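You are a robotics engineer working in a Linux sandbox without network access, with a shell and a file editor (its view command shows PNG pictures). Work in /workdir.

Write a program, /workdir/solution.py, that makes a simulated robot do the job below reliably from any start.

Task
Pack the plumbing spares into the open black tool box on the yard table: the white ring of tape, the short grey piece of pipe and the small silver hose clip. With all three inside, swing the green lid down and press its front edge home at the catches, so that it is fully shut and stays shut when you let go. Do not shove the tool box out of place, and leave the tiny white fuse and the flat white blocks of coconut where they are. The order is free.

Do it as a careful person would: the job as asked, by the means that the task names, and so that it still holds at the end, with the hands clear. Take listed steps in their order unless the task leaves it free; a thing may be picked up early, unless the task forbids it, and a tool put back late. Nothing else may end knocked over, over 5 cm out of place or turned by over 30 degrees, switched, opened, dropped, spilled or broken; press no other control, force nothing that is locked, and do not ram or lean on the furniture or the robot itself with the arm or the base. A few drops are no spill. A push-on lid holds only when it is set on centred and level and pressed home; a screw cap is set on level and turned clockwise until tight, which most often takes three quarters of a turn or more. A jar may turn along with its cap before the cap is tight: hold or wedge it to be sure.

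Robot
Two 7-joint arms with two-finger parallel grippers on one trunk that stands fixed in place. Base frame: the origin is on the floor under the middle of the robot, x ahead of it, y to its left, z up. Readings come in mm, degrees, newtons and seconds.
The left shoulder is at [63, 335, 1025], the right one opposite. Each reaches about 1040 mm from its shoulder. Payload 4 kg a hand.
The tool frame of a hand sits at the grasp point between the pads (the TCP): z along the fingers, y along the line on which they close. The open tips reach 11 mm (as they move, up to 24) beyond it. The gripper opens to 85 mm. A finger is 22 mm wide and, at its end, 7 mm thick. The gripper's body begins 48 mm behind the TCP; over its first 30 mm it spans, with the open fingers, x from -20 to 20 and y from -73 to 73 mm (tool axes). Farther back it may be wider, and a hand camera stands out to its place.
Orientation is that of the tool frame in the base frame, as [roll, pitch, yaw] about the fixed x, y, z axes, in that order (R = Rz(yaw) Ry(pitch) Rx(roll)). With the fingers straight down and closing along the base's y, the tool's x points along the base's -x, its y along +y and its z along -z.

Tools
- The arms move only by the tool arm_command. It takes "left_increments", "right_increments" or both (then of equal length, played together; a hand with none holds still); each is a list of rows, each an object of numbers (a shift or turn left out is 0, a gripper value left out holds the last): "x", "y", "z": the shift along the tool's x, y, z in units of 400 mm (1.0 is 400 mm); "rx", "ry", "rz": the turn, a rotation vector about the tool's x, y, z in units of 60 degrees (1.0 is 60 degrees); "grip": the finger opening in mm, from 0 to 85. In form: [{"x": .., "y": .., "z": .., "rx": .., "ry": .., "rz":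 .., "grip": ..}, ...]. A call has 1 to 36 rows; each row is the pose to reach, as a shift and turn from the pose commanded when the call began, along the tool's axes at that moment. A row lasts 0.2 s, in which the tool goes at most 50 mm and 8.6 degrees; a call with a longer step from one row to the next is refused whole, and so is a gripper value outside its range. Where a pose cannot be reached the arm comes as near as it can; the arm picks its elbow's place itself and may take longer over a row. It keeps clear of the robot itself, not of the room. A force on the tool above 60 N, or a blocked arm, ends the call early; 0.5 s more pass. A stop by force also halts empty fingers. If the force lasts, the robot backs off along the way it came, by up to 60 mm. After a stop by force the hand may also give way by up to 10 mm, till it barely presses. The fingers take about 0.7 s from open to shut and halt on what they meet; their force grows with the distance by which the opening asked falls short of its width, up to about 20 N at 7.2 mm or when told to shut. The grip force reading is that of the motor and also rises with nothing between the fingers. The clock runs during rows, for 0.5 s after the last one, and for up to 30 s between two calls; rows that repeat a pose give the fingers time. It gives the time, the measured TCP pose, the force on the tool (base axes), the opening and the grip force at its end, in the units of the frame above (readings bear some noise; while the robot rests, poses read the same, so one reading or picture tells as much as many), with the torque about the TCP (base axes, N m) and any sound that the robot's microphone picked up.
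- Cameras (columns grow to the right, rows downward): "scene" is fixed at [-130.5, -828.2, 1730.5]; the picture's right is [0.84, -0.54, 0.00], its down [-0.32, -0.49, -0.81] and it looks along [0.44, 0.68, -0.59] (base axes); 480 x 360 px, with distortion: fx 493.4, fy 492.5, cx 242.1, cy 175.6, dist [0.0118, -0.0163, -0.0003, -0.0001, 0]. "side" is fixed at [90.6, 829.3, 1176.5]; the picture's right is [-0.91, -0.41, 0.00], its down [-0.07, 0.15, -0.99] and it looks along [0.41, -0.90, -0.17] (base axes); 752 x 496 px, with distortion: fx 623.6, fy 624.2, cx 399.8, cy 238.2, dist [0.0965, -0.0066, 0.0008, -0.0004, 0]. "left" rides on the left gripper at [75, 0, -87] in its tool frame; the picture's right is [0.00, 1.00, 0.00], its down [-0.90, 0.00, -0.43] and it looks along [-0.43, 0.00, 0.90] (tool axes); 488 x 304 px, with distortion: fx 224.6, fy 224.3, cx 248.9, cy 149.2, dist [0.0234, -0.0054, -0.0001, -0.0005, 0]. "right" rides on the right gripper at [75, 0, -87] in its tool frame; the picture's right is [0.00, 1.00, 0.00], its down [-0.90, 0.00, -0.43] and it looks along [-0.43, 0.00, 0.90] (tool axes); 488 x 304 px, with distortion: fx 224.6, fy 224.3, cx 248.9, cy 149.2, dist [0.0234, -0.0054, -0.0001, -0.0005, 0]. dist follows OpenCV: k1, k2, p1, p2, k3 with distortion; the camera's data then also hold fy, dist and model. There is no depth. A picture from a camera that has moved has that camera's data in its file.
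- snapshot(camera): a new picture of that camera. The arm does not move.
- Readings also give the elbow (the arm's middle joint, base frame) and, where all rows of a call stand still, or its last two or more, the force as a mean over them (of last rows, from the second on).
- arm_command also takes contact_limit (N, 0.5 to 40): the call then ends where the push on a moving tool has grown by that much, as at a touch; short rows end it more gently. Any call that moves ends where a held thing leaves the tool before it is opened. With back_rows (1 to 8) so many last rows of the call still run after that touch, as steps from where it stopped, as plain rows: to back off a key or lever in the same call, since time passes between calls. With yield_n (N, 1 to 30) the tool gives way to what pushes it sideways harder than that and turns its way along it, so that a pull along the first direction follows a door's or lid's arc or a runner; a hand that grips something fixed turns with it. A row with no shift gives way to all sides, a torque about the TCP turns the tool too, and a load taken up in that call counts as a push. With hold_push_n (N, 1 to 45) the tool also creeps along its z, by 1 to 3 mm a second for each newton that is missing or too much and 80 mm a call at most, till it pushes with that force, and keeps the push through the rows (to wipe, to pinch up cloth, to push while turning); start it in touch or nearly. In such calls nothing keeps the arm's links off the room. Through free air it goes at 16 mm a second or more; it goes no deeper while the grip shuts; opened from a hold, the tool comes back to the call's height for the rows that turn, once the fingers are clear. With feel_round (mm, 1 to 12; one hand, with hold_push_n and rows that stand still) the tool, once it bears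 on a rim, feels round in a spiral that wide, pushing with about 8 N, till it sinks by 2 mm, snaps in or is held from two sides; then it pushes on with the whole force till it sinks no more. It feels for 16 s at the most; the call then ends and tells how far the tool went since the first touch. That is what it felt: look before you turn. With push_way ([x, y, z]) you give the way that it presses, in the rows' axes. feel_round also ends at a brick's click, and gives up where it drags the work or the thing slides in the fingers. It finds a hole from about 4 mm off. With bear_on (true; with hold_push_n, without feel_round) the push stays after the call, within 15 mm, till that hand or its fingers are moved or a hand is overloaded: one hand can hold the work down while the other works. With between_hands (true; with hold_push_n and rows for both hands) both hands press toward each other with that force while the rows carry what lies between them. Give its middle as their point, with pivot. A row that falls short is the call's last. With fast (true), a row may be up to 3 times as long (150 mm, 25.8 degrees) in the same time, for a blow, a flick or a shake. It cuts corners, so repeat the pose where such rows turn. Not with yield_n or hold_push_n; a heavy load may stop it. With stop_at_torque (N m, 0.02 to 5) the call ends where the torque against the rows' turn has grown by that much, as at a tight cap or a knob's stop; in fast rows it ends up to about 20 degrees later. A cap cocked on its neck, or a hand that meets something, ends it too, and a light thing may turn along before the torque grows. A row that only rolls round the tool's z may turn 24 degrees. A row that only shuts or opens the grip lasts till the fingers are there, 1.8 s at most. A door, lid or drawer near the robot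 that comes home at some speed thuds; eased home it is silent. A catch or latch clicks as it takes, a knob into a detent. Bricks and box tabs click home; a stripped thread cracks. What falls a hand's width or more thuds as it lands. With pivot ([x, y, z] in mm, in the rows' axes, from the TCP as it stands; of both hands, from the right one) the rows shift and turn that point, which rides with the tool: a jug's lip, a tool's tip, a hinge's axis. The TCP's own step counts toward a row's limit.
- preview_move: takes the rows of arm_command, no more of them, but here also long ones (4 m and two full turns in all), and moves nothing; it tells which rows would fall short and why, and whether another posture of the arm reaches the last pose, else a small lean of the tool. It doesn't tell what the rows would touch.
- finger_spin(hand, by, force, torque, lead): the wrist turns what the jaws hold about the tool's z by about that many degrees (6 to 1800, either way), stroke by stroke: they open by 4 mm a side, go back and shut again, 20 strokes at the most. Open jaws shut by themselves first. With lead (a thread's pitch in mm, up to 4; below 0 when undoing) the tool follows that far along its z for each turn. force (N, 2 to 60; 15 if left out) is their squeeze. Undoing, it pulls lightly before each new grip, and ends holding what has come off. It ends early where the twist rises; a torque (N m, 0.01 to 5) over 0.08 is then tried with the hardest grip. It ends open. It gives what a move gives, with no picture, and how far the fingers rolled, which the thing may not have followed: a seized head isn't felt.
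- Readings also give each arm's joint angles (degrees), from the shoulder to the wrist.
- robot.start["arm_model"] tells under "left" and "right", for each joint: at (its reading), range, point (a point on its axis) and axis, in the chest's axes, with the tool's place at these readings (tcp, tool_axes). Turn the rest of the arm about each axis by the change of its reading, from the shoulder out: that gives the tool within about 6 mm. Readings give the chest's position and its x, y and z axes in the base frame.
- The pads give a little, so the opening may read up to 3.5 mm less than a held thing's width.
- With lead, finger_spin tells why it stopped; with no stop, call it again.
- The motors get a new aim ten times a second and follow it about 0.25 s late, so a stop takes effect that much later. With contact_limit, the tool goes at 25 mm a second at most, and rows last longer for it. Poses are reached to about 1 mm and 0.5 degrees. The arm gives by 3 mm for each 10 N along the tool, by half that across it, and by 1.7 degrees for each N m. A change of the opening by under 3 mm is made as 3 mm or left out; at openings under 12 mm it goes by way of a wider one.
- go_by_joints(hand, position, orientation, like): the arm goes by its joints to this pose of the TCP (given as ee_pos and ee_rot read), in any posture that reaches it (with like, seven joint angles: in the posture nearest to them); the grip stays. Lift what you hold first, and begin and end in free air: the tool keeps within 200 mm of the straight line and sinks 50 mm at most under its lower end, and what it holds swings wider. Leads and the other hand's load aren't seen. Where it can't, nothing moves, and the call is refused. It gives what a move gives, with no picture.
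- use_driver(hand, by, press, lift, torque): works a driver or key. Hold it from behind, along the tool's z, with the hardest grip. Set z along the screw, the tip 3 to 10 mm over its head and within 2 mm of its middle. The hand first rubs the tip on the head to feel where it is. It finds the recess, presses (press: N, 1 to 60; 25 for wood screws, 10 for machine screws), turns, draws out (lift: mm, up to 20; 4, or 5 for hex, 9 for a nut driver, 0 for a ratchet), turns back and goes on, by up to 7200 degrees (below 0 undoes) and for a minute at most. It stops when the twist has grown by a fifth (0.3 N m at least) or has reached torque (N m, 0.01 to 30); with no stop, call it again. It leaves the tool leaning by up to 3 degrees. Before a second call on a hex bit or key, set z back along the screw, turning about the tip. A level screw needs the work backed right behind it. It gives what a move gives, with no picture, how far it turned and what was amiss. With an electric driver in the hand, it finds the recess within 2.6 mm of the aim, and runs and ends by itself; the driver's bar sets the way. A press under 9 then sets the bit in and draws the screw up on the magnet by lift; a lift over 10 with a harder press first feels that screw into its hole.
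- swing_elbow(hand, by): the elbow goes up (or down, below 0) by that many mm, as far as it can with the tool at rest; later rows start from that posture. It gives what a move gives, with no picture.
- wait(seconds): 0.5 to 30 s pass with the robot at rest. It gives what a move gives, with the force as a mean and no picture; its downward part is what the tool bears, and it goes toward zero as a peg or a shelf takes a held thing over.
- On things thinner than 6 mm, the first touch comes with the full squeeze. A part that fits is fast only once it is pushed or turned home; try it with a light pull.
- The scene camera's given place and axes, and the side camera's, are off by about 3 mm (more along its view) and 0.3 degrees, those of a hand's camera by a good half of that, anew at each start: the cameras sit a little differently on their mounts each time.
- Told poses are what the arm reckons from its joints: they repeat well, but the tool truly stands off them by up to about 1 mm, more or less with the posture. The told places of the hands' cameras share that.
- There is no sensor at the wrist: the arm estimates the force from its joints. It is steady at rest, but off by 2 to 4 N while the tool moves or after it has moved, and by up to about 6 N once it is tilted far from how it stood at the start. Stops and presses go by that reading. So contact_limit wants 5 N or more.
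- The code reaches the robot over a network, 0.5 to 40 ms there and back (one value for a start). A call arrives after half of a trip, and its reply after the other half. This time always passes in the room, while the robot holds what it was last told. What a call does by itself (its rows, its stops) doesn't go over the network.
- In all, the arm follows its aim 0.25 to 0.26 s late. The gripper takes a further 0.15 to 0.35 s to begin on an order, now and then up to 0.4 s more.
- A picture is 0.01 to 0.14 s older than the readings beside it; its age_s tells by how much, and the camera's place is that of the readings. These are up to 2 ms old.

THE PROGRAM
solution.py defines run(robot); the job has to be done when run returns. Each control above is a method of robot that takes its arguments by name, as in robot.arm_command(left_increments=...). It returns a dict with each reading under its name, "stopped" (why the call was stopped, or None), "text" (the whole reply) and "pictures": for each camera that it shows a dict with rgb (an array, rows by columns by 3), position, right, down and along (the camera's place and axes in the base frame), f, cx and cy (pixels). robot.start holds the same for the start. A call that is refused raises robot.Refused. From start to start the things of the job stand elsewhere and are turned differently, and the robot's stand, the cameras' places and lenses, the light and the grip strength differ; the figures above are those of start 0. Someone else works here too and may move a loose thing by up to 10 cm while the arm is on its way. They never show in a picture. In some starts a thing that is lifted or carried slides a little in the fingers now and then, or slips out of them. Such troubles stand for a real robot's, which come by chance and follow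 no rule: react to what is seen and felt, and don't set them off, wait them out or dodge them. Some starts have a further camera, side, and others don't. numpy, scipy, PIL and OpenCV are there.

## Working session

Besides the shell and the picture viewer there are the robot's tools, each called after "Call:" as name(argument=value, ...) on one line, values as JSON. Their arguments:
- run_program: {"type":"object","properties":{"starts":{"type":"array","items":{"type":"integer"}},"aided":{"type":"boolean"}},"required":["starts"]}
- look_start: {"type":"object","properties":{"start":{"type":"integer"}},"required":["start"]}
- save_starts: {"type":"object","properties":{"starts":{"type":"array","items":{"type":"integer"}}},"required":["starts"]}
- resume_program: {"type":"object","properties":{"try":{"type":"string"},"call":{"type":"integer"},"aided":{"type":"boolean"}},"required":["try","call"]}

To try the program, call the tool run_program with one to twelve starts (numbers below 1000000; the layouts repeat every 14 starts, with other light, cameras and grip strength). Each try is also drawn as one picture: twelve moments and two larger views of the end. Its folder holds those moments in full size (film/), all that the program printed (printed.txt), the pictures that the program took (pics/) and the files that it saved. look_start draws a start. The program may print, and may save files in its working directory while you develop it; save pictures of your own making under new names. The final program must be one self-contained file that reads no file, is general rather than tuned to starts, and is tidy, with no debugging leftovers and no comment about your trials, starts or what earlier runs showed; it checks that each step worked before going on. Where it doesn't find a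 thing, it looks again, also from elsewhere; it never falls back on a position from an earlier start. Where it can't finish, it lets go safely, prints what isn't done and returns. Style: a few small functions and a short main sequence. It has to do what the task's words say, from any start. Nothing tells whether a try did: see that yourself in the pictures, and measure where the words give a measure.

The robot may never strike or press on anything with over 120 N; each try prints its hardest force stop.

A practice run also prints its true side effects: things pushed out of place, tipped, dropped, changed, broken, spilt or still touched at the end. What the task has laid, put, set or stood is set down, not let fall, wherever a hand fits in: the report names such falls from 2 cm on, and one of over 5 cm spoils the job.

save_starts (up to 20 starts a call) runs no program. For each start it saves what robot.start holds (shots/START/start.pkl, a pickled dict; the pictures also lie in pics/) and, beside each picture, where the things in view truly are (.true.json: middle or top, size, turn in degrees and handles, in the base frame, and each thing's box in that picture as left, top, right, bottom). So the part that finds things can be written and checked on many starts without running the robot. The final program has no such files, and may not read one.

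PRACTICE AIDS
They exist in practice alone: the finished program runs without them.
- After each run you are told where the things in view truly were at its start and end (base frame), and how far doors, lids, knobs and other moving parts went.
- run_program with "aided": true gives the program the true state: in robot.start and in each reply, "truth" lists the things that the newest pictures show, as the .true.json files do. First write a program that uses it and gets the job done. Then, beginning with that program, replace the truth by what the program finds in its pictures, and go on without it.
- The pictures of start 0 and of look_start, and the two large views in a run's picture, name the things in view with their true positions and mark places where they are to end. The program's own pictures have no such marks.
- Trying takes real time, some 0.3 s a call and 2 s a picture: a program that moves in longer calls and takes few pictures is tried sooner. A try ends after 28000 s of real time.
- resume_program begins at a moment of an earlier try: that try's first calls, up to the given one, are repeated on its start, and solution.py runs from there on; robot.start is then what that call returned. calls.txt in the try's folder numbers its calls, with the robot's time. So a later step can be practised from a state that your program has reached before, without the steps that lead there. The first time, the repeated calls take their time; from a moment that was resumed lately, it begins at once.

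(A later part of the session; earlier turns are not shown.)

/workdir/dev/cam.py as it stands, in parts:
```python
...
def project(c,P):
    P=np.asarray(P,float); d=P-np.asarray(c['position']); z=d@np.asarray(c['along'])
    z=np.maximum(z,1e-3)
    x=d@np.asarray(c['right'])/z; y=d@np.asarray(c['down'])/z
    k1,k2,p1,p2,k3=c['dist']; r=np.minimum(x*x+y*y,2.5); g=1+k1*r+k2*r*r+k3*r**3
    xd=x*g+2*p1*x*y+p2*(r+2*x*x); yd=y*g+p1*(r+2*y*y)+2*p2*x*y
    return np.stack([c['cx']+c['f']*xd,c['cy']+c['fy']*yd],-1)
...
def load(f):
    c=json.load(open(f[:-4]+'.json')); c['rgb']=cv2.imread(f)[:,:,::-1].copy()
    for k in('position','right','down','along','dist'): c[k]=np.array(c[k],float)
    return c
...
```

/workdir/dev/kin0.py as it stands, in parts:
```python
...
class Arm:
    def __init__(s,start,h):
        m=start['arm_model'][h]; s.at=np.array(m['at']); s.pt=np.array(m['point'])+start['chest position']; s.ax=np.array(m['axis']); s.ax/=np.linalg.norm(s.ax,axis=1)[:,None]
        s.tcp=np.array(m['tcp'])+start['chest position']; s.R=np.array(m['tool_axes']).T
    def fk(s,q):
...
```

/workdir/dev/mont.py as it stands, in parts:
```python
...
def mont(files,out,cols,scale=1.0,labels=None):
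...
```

View /workdir/view/a.png

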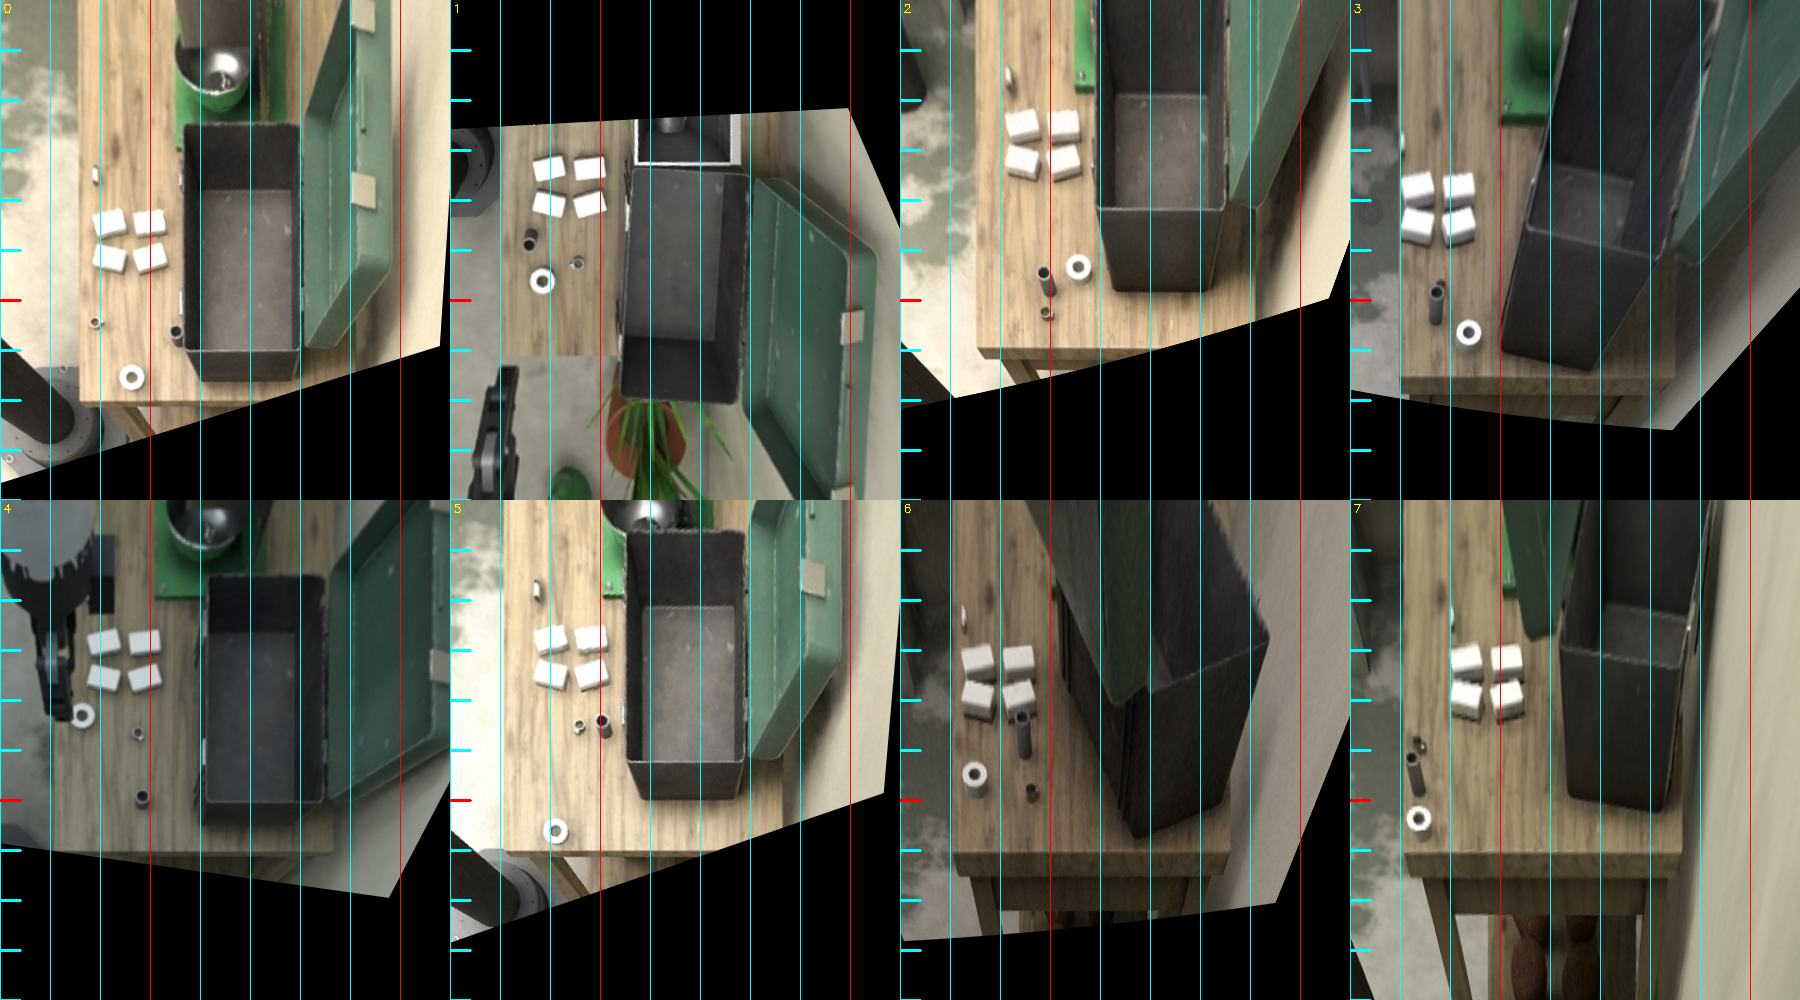

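```bash
cd /workdir; cat > dev/wall.py <<'E'
import sys; sys.path.insert(0,'/workdir/dev')
from cam import *; from mont import mont
ims=[]
for s in (0,1,6,10,12,13,11,8):
    c=load(f'shots/{s}/pics/000_right.png')
    X,Y=np.meshgrid(np.arange(600,1100,2.),np.arange(-500,-1100,-4.))
    uv=project(c,np.stack([X,Y,0*X],-1)).astype(np.float32)
    im=cv2.remap(c['rgb'][:,:,::-1],uv[...,0],uv[...,1],1)
    for x in range(600,1100,50): cv2.line(im,((x-600)//2,0),((x-600)//2,40),(0,0,255) if x%300==0 else (255,255,0),1)
    ims.append(im)
mont(ims,'view/b.png',4,1.5)
# hand
from scipy.spatial.transform import Rotation as Rot
ims=[]
for s,cn,h in [(14,'scene','left'),(3,'scene','left'),(6,'scene','left'),(10,'side','right'),(12,'scene','right')]:
    d=pickle.load(open(f'shots/{s}/start.pkl','rb')); c=d['pictures'][cn]
    p=np.array(d[h+'_ee_pos']); R=Rot.from_euler('xyz',d[h+'_ee_rot'],degrees=True).as_matrix()
    X,Z=np.meshgrid(np.arange(-120,140,.7),np.arange(-380,40,.7))
    uv=project(c,p+X[...,None]*R[:,0]+Z[...,None]*R[:,2]).astype(np.float32)
    im=cv2.remap(c['rgb'][:,:,::-1],uv[...,0],uv[...,1],2); im=(255*(im/255.)**.6).astype(np.uint8)
    for x in range(-100,140,50): cv2.line(im,(int((x+120)/.7),0),(int((x+120)/.7),900),(0,0,255) if x==0 else (255,255,0),1)
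    for z in range(-350,40,50): cv2.line(im,(0,int((z+380)/.7)),(900,int((z+380)/.7)),(0,0,255) if z==0 else (255,255,0),1)
    ims.append(im); print(R.T@(c['position']-p))
mont(ims,'view/a.png',5)
a=cv2.imread('view/a.png');b=cv2.imread('view/b.png'); b=np.pad(b,((0,0),(0,a.shape[1]-b.shape[1]),(0,0))); cv2.imwrite('view/a.png',np.vstack([a,b]))
E
python3 dev/wall.py
```

```text
[  -8.3  417.3 -523.9]
[ 151.90610053  432.83666843 -372.53544138]
[ -85.7  492.4 -478.2]
[-358.26671678 -553.57555008 -130.4       ]
[ -53.  -363.  -498.7]
```

View /workdir/view/a.png

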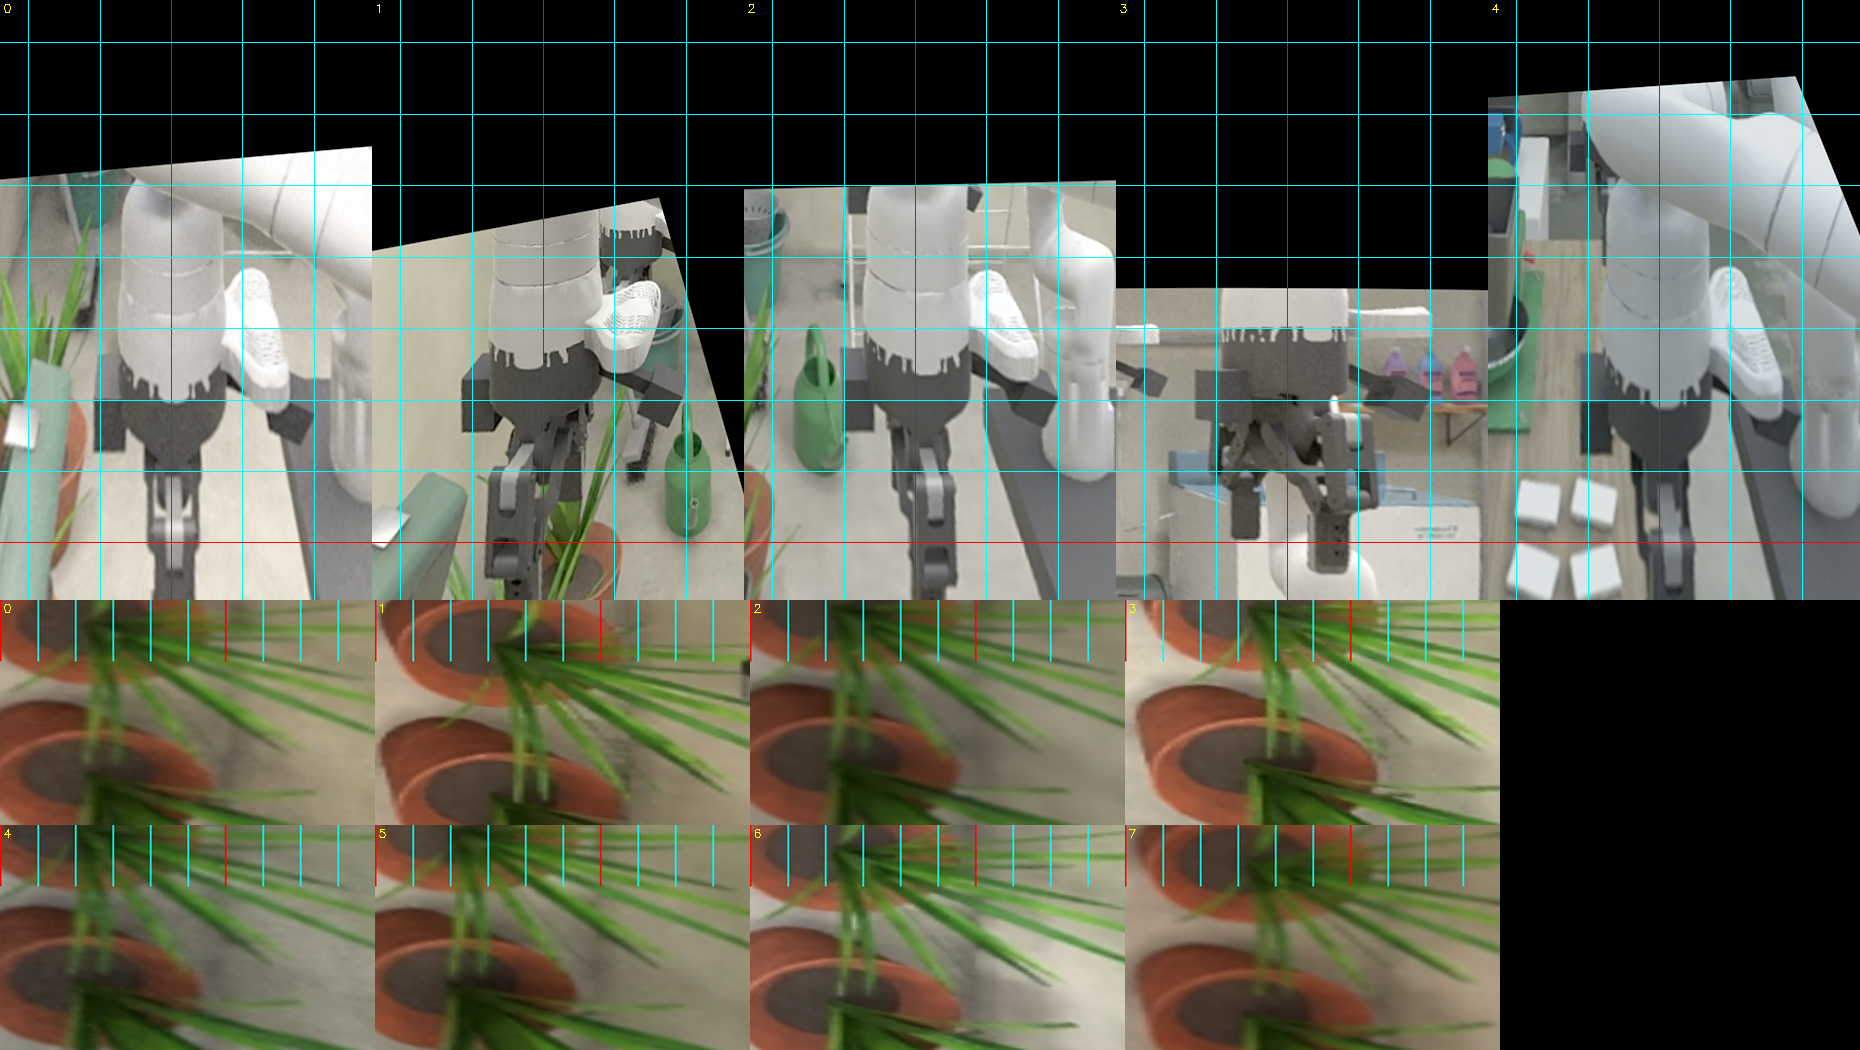

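```bash
cd /workdir; cat > dev/plat.py <<'E'
import sys; sys.path.insert(0,'/workdir/dev')
from cam import *; from mont import mont
ims=[]
for s,cn in [(0,'scene'),(6,'scene'),(9,'side'),(13,'scene')]:
    c=load(f'shots/{s}/pics/000_{cn}.png')
    X,Y=np.meshgrid(np.arange(-200,400,2.),np.arange(550,-550,-2.))
    uv=project(c,np.stack([X,Y,0*X+897],-1)).astype(np.float32)
    im=cv2.remap(c['rgb'][:,:,::-1],uv[...,0],uv[...,1],1); im=(255*(im/255.)**.6).astype(np.uint8)
    for x in range(-200,400,100): cv2.line(im,((x+200)//2,0),((x+200)//2,600),(0,0,255) if x==0 else (255,255,0),1)
    for y in range(-500,600,100): cv2.line(im,(0,(550-y)//2),(20,(550-y)//2),(0,0,255) if y==0 else (255,255,0),2)
    ims.append(im)
mont(ims,'view/a.png',4)
E
python3 dev/plat.py
```

```text
(no output)
```

View /workdir/view/a.png

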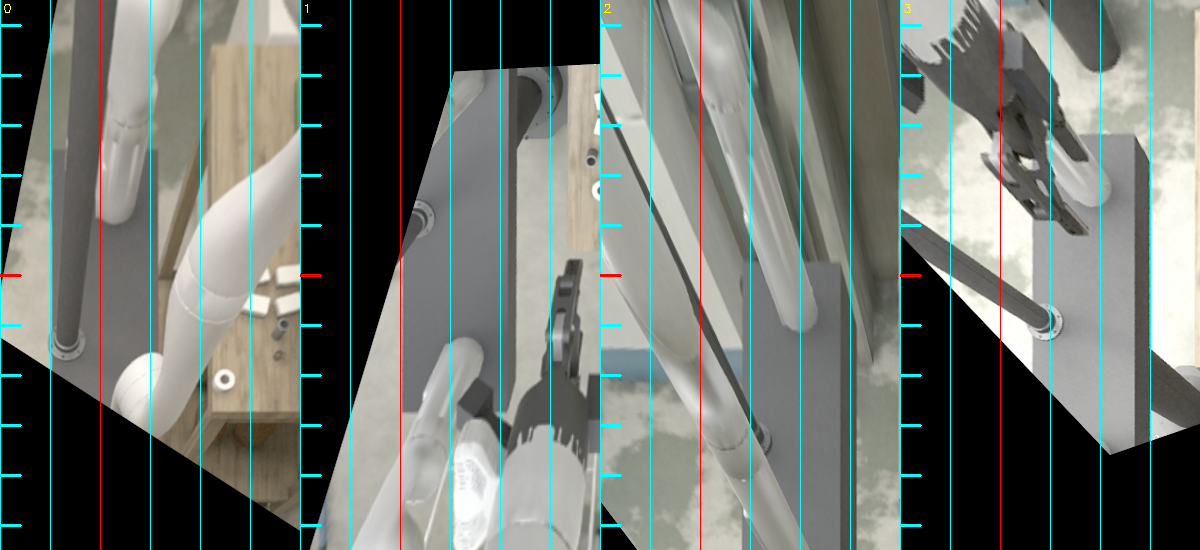

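```bash
cd /workdir; mkdir -p src; cat > src/1_geometry.py <<'E'
"""Pack the tape, the pipe and the hose clip into the tool box, then shut its lid.

The right arm does the work. The box is found by fitting its shape to the pictures, the
spares by matching their outlines on the table. Every move is planned against a model of
the arm and of what was seen. Units: mm, degrees, newtons; poses are 4 x 4 matrices.
"""
from collections import namedtuple

import cv2
import numpy as np
from scipy.spatial.transform import Rotation

X, Y, Z = np.eye(3)
RNG = np.random.default_rng(0)


class Trouble(Exception):
    """A step did not work."""


# ---------------------------------------------------------------- geometry

def vector(*parts):
    return np.stack(np.broadcast_arrays(*parts), -1).astype(float)


def unit(v):
    return v / np.linalg.norm(v, axis=-1, keepdims=True)


def pose(axes, place):
    axes, place = np.asarray(axes), np.asarray(place)
    out = np.zeros(np.broadcast_shapes(axes.shape[:-2], place.shape[:-1]) + (4, 4))
    out[..., :3, :3], out[..., :3, 3], out[..., 3, 3] = axes, place, 1
    return out


def shift(x, y, z):
    return pose(np.eye(3), vector(x, y, z))


def turn(axis, degrees):
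    angle = np.radians(degrees)[..., None, None]
    cross = np.cross(np.eye(3), axis)
    return pose(np.eye(3) + np.sin(angle) * cross + (1 - np.cos(angle)) * (cross @ cross), np.zeros(3))


def carried(frame, points):
    """Points given in a frame, in the axes that the frame itself is given in."""
    return points @ np.swapaxes(frame[..., :3, :3], -1, -2) + frame[..., None, :3, 3]


def block(frame, low, high):
    low, high = np.array(low, float), np.array(high, float)
    return np.linalg.inv(frame @ shift(*(low + high) / 2)).astype(np.float32), np.float32((high - low) / 2)


def distance(blocks, points):
    """Signed distance from each point to the nearest block."""
    flat = np.float32(points.reshape(-1, 3).T)
    nearest = np.full(flat.shape[1], 1e4, np.float32)
    for inverse, half in blocks:
        out = np.abs(inverse[:3, :3] @ flat + inverse[:3, 3:]) - half[:, None]
        inside = np.minimum(out.max(0), 0)
        nearest = np.minimum(nearest, np.sqrt((np.maximum(out, 0) ** 2).sum(0)) + inside)
    return nearest.reshape(points.shape[:-1])


def evolve(cost, samples, spread, rounds, size=160, keep=12):
    """Improve the best samples by random changes. The cost may correct its samples in place."""
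    costs = cost(samples)
    for step in range(rounds):
        best = np.argsort(costs)[:keep]
        young = samples[RNG.choice(best, size)]
        young += RNG.normal(size=young.shape) * spread * RNG.random((size, 1)) * (1 - step / rounds / 1.5)
        costs = np.r_[costs[best], cost(young)]
        samples = np.r_[samples[best], young]
    return samples[np.argmin(costs)], costs.min()


E
cat > src/2_models.py <<'E'
# ---------------------------------------------------------------- the box and the arm

Kind = namedtuple("Kind", "name radius bore height")
TAPE = Kind("tape", 24, 12, 12)
PIPE = Kind("pipe", 14, 10.5, 30)
CLIP = Kind("hose clip", 10.5, 9.5, 9)

# The box's frame lies in the middle of its hinge: x toward the catches, z up.
BOX_HEIGHT, BOX_FRONT, BOX_END, BOX_FLOOR = 124, 206, 200, -120
LID_DEPTH, LID_OPEN, CATCH = 55, 105, 112
BOX_PARTS = [((1, -200, -124), (14, 200, -1)), ((198, -200, -124), (211, 200, -1)),
             ((6, -200, -124), (206, -190, -1)), ((6, 190, -124), (206, 200, -1)),
             ((6, -200, -124), (206, 200, BOX_FLOOR))]
LID_PARTS = [((4, -201, 47), (208, 201, 56)), ((4, -201, 0), (12, 201, 56)), ((200, -201, 0), (208, 201, 56)),
             ((4, -201, 0), (208, -193, 56)), ((4, 193, 0), (208, 201, 56)),
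             ((96, -82, 56), (116, 82, 86)), ((206, -135, -14), (216, 135, 26))]
ROBOT_PARTS = [((-80, -460, 0), (170, 460, 745)), ((10, -380, 0), (110, -280, 1070)),
               ((-80, -40, 0), (30, 40, 2000)), ((-200, -150, 1560), (200, 150, 2000)),
               ((-200, 330, 0), (1200, 900, 2000))]


def lid_frame(box, angle):
    return box @ turn(Y, -np.asarray(angle, float))


def box_blocks(box, lid_angle):
    lid = [] if lid_angle is None else [block(lid_frame(box, lid_angle), *part) for part in LID_PARTS]
    return [block(box, *part) for part in BOX_PARTS] + lid


def table_height(box):
    return box[2, 3] - BOX_HEIGHT


def room_blocks(box):
    """The robot's own body, the table, all that is left of the box, and the wall.

    The wall is taken to begin right behind the farthest point of the open box."""
    rim = carried(box, vector([0, 0, 212, 212], [-200, 200] * 2, 0))
    lid = carried(lid_frame(box, LID_OPEN), vector(208, [-200, 200], LID_DEPTH + 3))
    wall = max(rim[:, 0].max() + 12, lid[:, 0].max())
    left = carried(box, vector(106, [-200, 200], 0))[:, 1].max() + 40
    parts = ROBOT_PARTS + [((200, -300, 0), (1200, 900, table_height(box))),
                           ((wall, -2000, 0), (2000, 2000, 3000)), ((440, max(left, 280), 0), (1200, 900, 1050))]
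    return [block(np.eye(4), *part) for part in parts]


def tip_reach(opening):
    """How far the fingertips stand beyond the TCP."""
    return 11 + 57 * (np.sqrt(1 - (0.643 - (85 - opening) / 114) ** 2) - 0.766)


def hand_spheres(opening):
    """Rows of x, y, z (tool axes), radius and the gap that each sphere should keep."""
    half, tip = opening / 2, tip_reach(opening)
    side = [(x, half + 3.5, tip - back, 3.5, 5) for x in (-7.5, 7.5) for back in (3.5, 14, 25)]
    side += [(x, half + 10, tip - 42, 11, 7) for x in (-6, 6)]
    side += [(0, 22 + 0.35 * opening, -46, 17, 9), (0, 44 + 0.14 * opening, -66, 19, 10),
             (0, 20, -72, 22, 10), (0, 28, -92, 24, 12), (62, 26, -155, 22, 14)]
    middle = [(0, 0, -112, 40, 14), (0, 0, -150, 41, 14), (0, 0, -185, 40, 16), (0, 0, -220, 39, 18),
              (0, 0, -260, 40, 18), (-42, 0, -105, 20, 12), (80, 0, -97, 19, 12), (62, 0, -155, 22, 14)]
    return np.r_[side, np.multiply(side, (1, -1, 1, 1, 1)), middle]


class Arm:
    """Kinematics of one arm, for many postures at once."""

    # Spheres round the links: two joints, how far between them, offset along the second's axis, radius.
    LINKS = np.array([(1, 3, 0.4, 0, 50), (1, 3, 0.6, 0, 50), (1, 3, 0.8, 0, 52), (1, 3, 1, 25, 52),
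                      (1, 3, 1, -25, 52), (3, 5, 0.2, 0, 50), (3, 5, 0.35, 0, 46), (3, 5, 0.5, 0, 42),
                      (3, 5, 0.65, 0, 40), (3, 5, 0.82, 0, 42), (3, 5, 1, 18, 42), (3, 5, 1, -18, 42)])

    def __init__(self, start, side):
        model = start["arm_model"][side]
        chest = pose(np.transpose(start["chest axes"]), start["chest position"])
        self.zero = np.array(model["at"])
        self.low, self.high = np.transpose(model["range"])
        self.points = carried(chest, np.array(model["point"]))
        self.axes = unit(np.array(model["axis"]) @ chest[:3, :3].T)
        self.tool = chest @ pose(np.transpose(model["tool_axes"]), model["tcp"])

    def forward(self, joints):
        """The tool's pose, and a point on and the direction of each joint's axis."""
        frame, points, axes = np.eye(4), [], []
        for i, (point, axis) in enumerate(zip(self.points, self.axes)):
            link = turn(axis, joints[..., i] - self.zero[i])
            link[..., :3, 3] = point - link[..., :3, :3] @ point
            frame = frame @ link
            points.append(frame[..., :3, :3] @ point + frame[..., :3, 3])
            axes.append(frame[..., :3, :3] @ axis)
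        return frame @ self.tool, np.stack(points, -2), np.stack(axes, -2)

    def solve(self, joints, goal, steps):
        """Move toward the goal by the least joint motion, as the robot does."""
        for _ in range(steps):
            tool, points, axes = self.forward(joints)
            twist = np.cross(tool[..., :3, :3], goal[..., :3, :3], axis=-2).sum(-1) / 2
            error = np.concatenate([(goal - tool)[..., :3, 3] / 400, twist], -1)
            jac = np.concatenate([np.cross(axes, (tool[..., None, :3, 3] - points) / 400), axes], -1)
            gram = np.swapaxes(jac, -1, -2) @ jac + 1e-4 * np.eye(6)
            step = np.degrees(jac @ np.linalg.solve(gram, error[..., None]))[..., 0]
            step /= np.maximum(1, np.abs(step).max(-1, keepdims=True) / 30)
            joints = np.clip(joints + step, self.low, self.high)
        return joints

    def follow(self, joints, poses, steps):
        """The postures along rows of poses, beginning near the given ones."""
        track = [self.solve(joints, poses[:, 0], steps)]
        for i in range(1, poses.shape[1]):
            track.append(self.solve(track[-1], poses[:, i], 2))
        return np.stack(track, 1)

    def gaps(self, joints, blocks, hand):
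        """The tool's poses, and the gap round each sphere as a share of the gap it should keep."""
        tool, points, axes = self.forward(joints)
        first, second = self.LINKS[:, :2].T.astype(int)
        along, aside = self.LINKS[:, 2:3], self.LINKS[:, 3:4]
        links = points[..., first, :] * (1 - along) + points[..., second, :] * along + axes[..., second, :] * aside
        centres = np.concatenate([carried(tool, hand[:, :3]), links], -2)
        radii, wanted = np.r_[hand[:, 3], self.LINKS[:, 4]], np.r_[hand[:, 4], np.full(len(along), 22)]
        return tool, (distance(blocks, centres) - radii) / wanted


E
cat > src/3_planning.py <<'E'
# ---------------------------------------------------------------- planning

Stroke = namedtuple("Stroke", "poses joints cost")
SEED_JOINTS = np.array([(-50, 0, -110, 30, -150, -100, -160), (90, 70, 110, 120, 150, 100, 160)])
FINGERS_DOWN = turn(Y, 180.0)


def crowding(gaps):
    """A cost that rises as the gaps close, and steeply once they are gone."""
    per_pose = (np.maximum(1 - gaps, 0) ** 2 + 20 * np.maximum(-gaps, 0)).sum(-1)
    return per_pose.max(-1) + per_pose.mean(-1)


def plan_stroke(arm, now, shape, bounds, blocks, hand, entry=-1):
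    """Choose a row of tool poses, and postures for it, that are in reach and clear of the blocks.

    shape(*values) gives the poses and a cost of its own for values within the bounds.
    The row is entered at the pose `entry`; postures near `now` are preferred there."""
    low, high = np.transpose(bounds).astype(float)
    count = len(low)

    def judge(samples, steps, part=slice(None)):
        samples[:, :count] = np.clip(samples[:, :count], low, high)
        poses, liking = shape(*samples[:, :count].T[..., None])
        poses = poses[:, part]
        joints = arm.follow(samples[:, count:], poses, steps)
        samples[:, count:] = joints[:, 0]
        tool, gaps = arm.gaps(joints, blocks, hand)
        miss = np.abs((tool - poses)[..., :3, :] * (100, 100, 100, 1)).max((1, 2, 3))
        slack = np.minimum(joints - arm.low, arm.high - joints).min(1)
        jerk = np.abs(np.diff(joints, axis=1, prepend=joints[:, :1])).max((1, 2))
        cost = (crowding(gaps) + np.ravel(liking) + np.maximum(miss - 1, 0) + (np.maximum(jerk - 14, 0) / 6) ** 2
                + (np.maximum(1 - slack / 14, 0) ** 2).sum(-1) * 4 + np.abs(joints[:, entry] - now).sum(-1) / 500)
        return cost, poses, joints, (gaps.min((1, 2)) > -0.1) & (miss < 3) & (slack.min(-1) > 2)

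    for effort in (1, 3):
        samples = np.c_[RNG.uniform(low, high, (1500 * effort, count)), RNG.uniform(*SEED_JOINTS, (1500 * effort, 7))]
        samples[::4, count:] = now
        samples = samples[np.argsort(judge(samples, 16, slice(1))[0])[:300 * effort]]
        spread = np.r_[(high - low) / 8, np.full(7, 10)]
        best, _ = evolve(lambda s: judge(s, 5)[0], samples, spread, 10 * effort)
        cost, poses, joints, works = judge(best[None], 3)
        if works[0]:
            return Stroke(poses[0], joints[0], cost[0])
    raise Trouble("the hand does not fit or reach there")


def plan_transit(arm, start, goal, blocks, hand, risk):
    """Postures to pass on the way between two postures; risk(places) weighs where the tool goes."""
    blend = np.linspace(0, 1, 9)[1:, None]

    def judge(samples):
        vias = samples.reshape(len(samples), -1, 7)
        vias[:] = np.clip(vias, arm.low + 5, arm.high - 5)
        nodes = np.concatenate([np.tile(start, (len(vias), 1, 1)), vias, np.tile(goal, (len(vias), 1, 1))], 1)
        legs = np.diff(nodes, axis=1)
        tool, gaps = arm.gaps((nodes[:, :-1, None] + legs[:, :, None] * blend).reshape(len(vias), -1, 7), blocks, hand)
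        places = tool[..., :3, 3]
        strides = np.linalg.norm(np.diff(places, axis=1), axis=-1)
        length = np.linalg.norm(legs, axis=-1).sum(-1) / 200 + strides.sum(-1) / 1000
        return crowding(gaps) + length + risk(places) + np.maximum(strides.max(-1) - 40, 0) / 10, nodes, gaps

    line = np.linspace(start, goal, 5)[1:-1]
    for effort in (1, 2, 4):
        size = 250 * effort
        bends = RNG.normal(size=(size, 1, 7)) * [[0.8], [1], [0.8]] + RNG.normal(size=(size, 3, 7)) * 0.4
        samples = (line + bends * np.linspace(0, 35, size)[:, None, None]).reshape(size, -1)
        best, _ = evolve(lambda s: judge(s)[0], samples, 9, 12 * effort, size=100)
        _, nodes, gaps = judge(best[None])
        if gaps.min() > 0.25:
            return nodes[0, 1:]
    raise Trouble("there is no clear way there")


def leaning(heading, tilt):
    """Fingers down and closing level, then leant so that they point toward the heading."""
    return turn(Z, heading) @ turn(Y, -tilt) @ FINGERS_DOWN


def lifted(frames, rise, lean, heading):
    """The frames raised by `rise`, along a line that leans back from the heading."""
    back = rise * np.tan(np.radians(lean))
    return shift(-back * np.cos(np.radians(heading)), -back * np.sin(np.radians(heading)), rise) @ frames


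def on_tips(frames, opening, spot):
    """The frames placed so that the lowest edge of the fingertips lies at the spot."""
    edge = -11 * np.clip(frames[..., 2, 0] * 10, -1, 1) * np.minimum(np.abs(frames[..., 2, 0]) * 2.5, 1)
    placed = frames @ shift(-edge * 0.7, 0, -tip_reach(opening))
    depth = np.abs(frames[..., 2, 0]) * (11 - 0.7 * np.abs(edge)) + np.abs(frames[..., 2, 1]) * (opening / 2 + 7)
    return shift(spot[..., 0], spot[..., 1], spot[..., 2] + depth) @ placed


def grasp_shape(spot, width):
    """From a grasp at the table up to a hover over it."""
    def shape(heading, tilt, lean):
        grasp = on_tips(leaning(heading, tilt), width, spot + 1.5 * Z)
        poses = lifted(grasp, np.array([0, 12, 25, 45, 70, 95]), tilt + lean, heading)
        return poses, (tilt / 25) ** 2 + (lean / 30) ** 2
    return shape, [(-180, 180), (-50, 50), (-15, 15)]


def set_down_shape(box, grasp, kind, taken):
    """From the box's floor up to a hover over its rim, with the spare about as upright as it stood."""
    def shape(across, along, heading, tilt, spin, lean):
        axes = leaning(heading, tilt) @ turn(Z, spin)
        spot = carried(box, vector(across, along, BOX_FLOOR + 1))
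        tipped = np.degrees(np.arccos(np.clip(axes[..., 2, :3] @ grasp[2, :3], -1, 1)))
        poses = lifted(on_tips(axes, 2 * kind.radius, spot), np.linspace(0, 175, 8), tilt + lean, heading)
        near = sum(np.maximum(65 - np.linalg.norm((spot - other)[..., :2], axis=-1), 0) for other in taken)
        return poses, (tipped / 16) ** 2 + (lean / 30) ** 2 + (near / 12) ** 2
    return shape, [(45, 165), (-160, 160), (-120, 120), (0, 55), (-200, 200), (-30, 10)]


def swing_shape(box, opening):
    """The open fingers straddle the lid's right end, ride down with it and draw out."""
    side = -np.sign(box[1, 1])
    angle = np.r_[[LID_OPEN] * 4, np.linspace(LID_OPEN, 0, 19)[1:], 0, 0]
    out = np.r_[70, 45, 20, np.zeros(19), 25, 50]
    done = 1 - angle / LID_OPEN

    def shape(grip_open, grip_shut, yaw_open, yaw_shut, pitch_open, pitch_shut, flip):
        lid = lid_frame(box, angle)
        yaw, pitch = yaw_open + (yaw_shut - yaw_open) * done, pitch_open + (pitch_shut - pitch_open) * done
        forward = (turn(Z, -yaw) @ turn(X, -pitch))[..., :3, :3] @ (-side * box[:3, 1])
        forward = forward @ np.linalg.inv(lid[..., :3, :3]).transpose(1, 2, 0) if False else np.einsum(
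            "tji,ntj->nti", lid[:, :3, :3], forward)
        closing = unit(Z - forward * forward[..., 2:]) * np.where(flip > 0, 1, -1)[..., None]
        axes = np.stack([np.cross(closing, forward), closing, forward], -1)
        tilt = forward[..., 2]
        radius = grip_open + (grip_shut - grip_open) * np.clip((90 - angle) / 40, 0, 1)
        inward = -side * forward[..., 1]
        bite = (14 - 11 * np.abs(axes[..., 1, 0])) / inward
        back = tip_reach(opening) - bite - LID_DEPTH / 2 * np.abs(tilt) + out
        return pose(axes, vector(radius, side * BOX_END, LID_DEPTH / 2)) @ shift(0, 0, -back), lid, tilt

    return shape, angle, done
E
```

```text
(no output)
```

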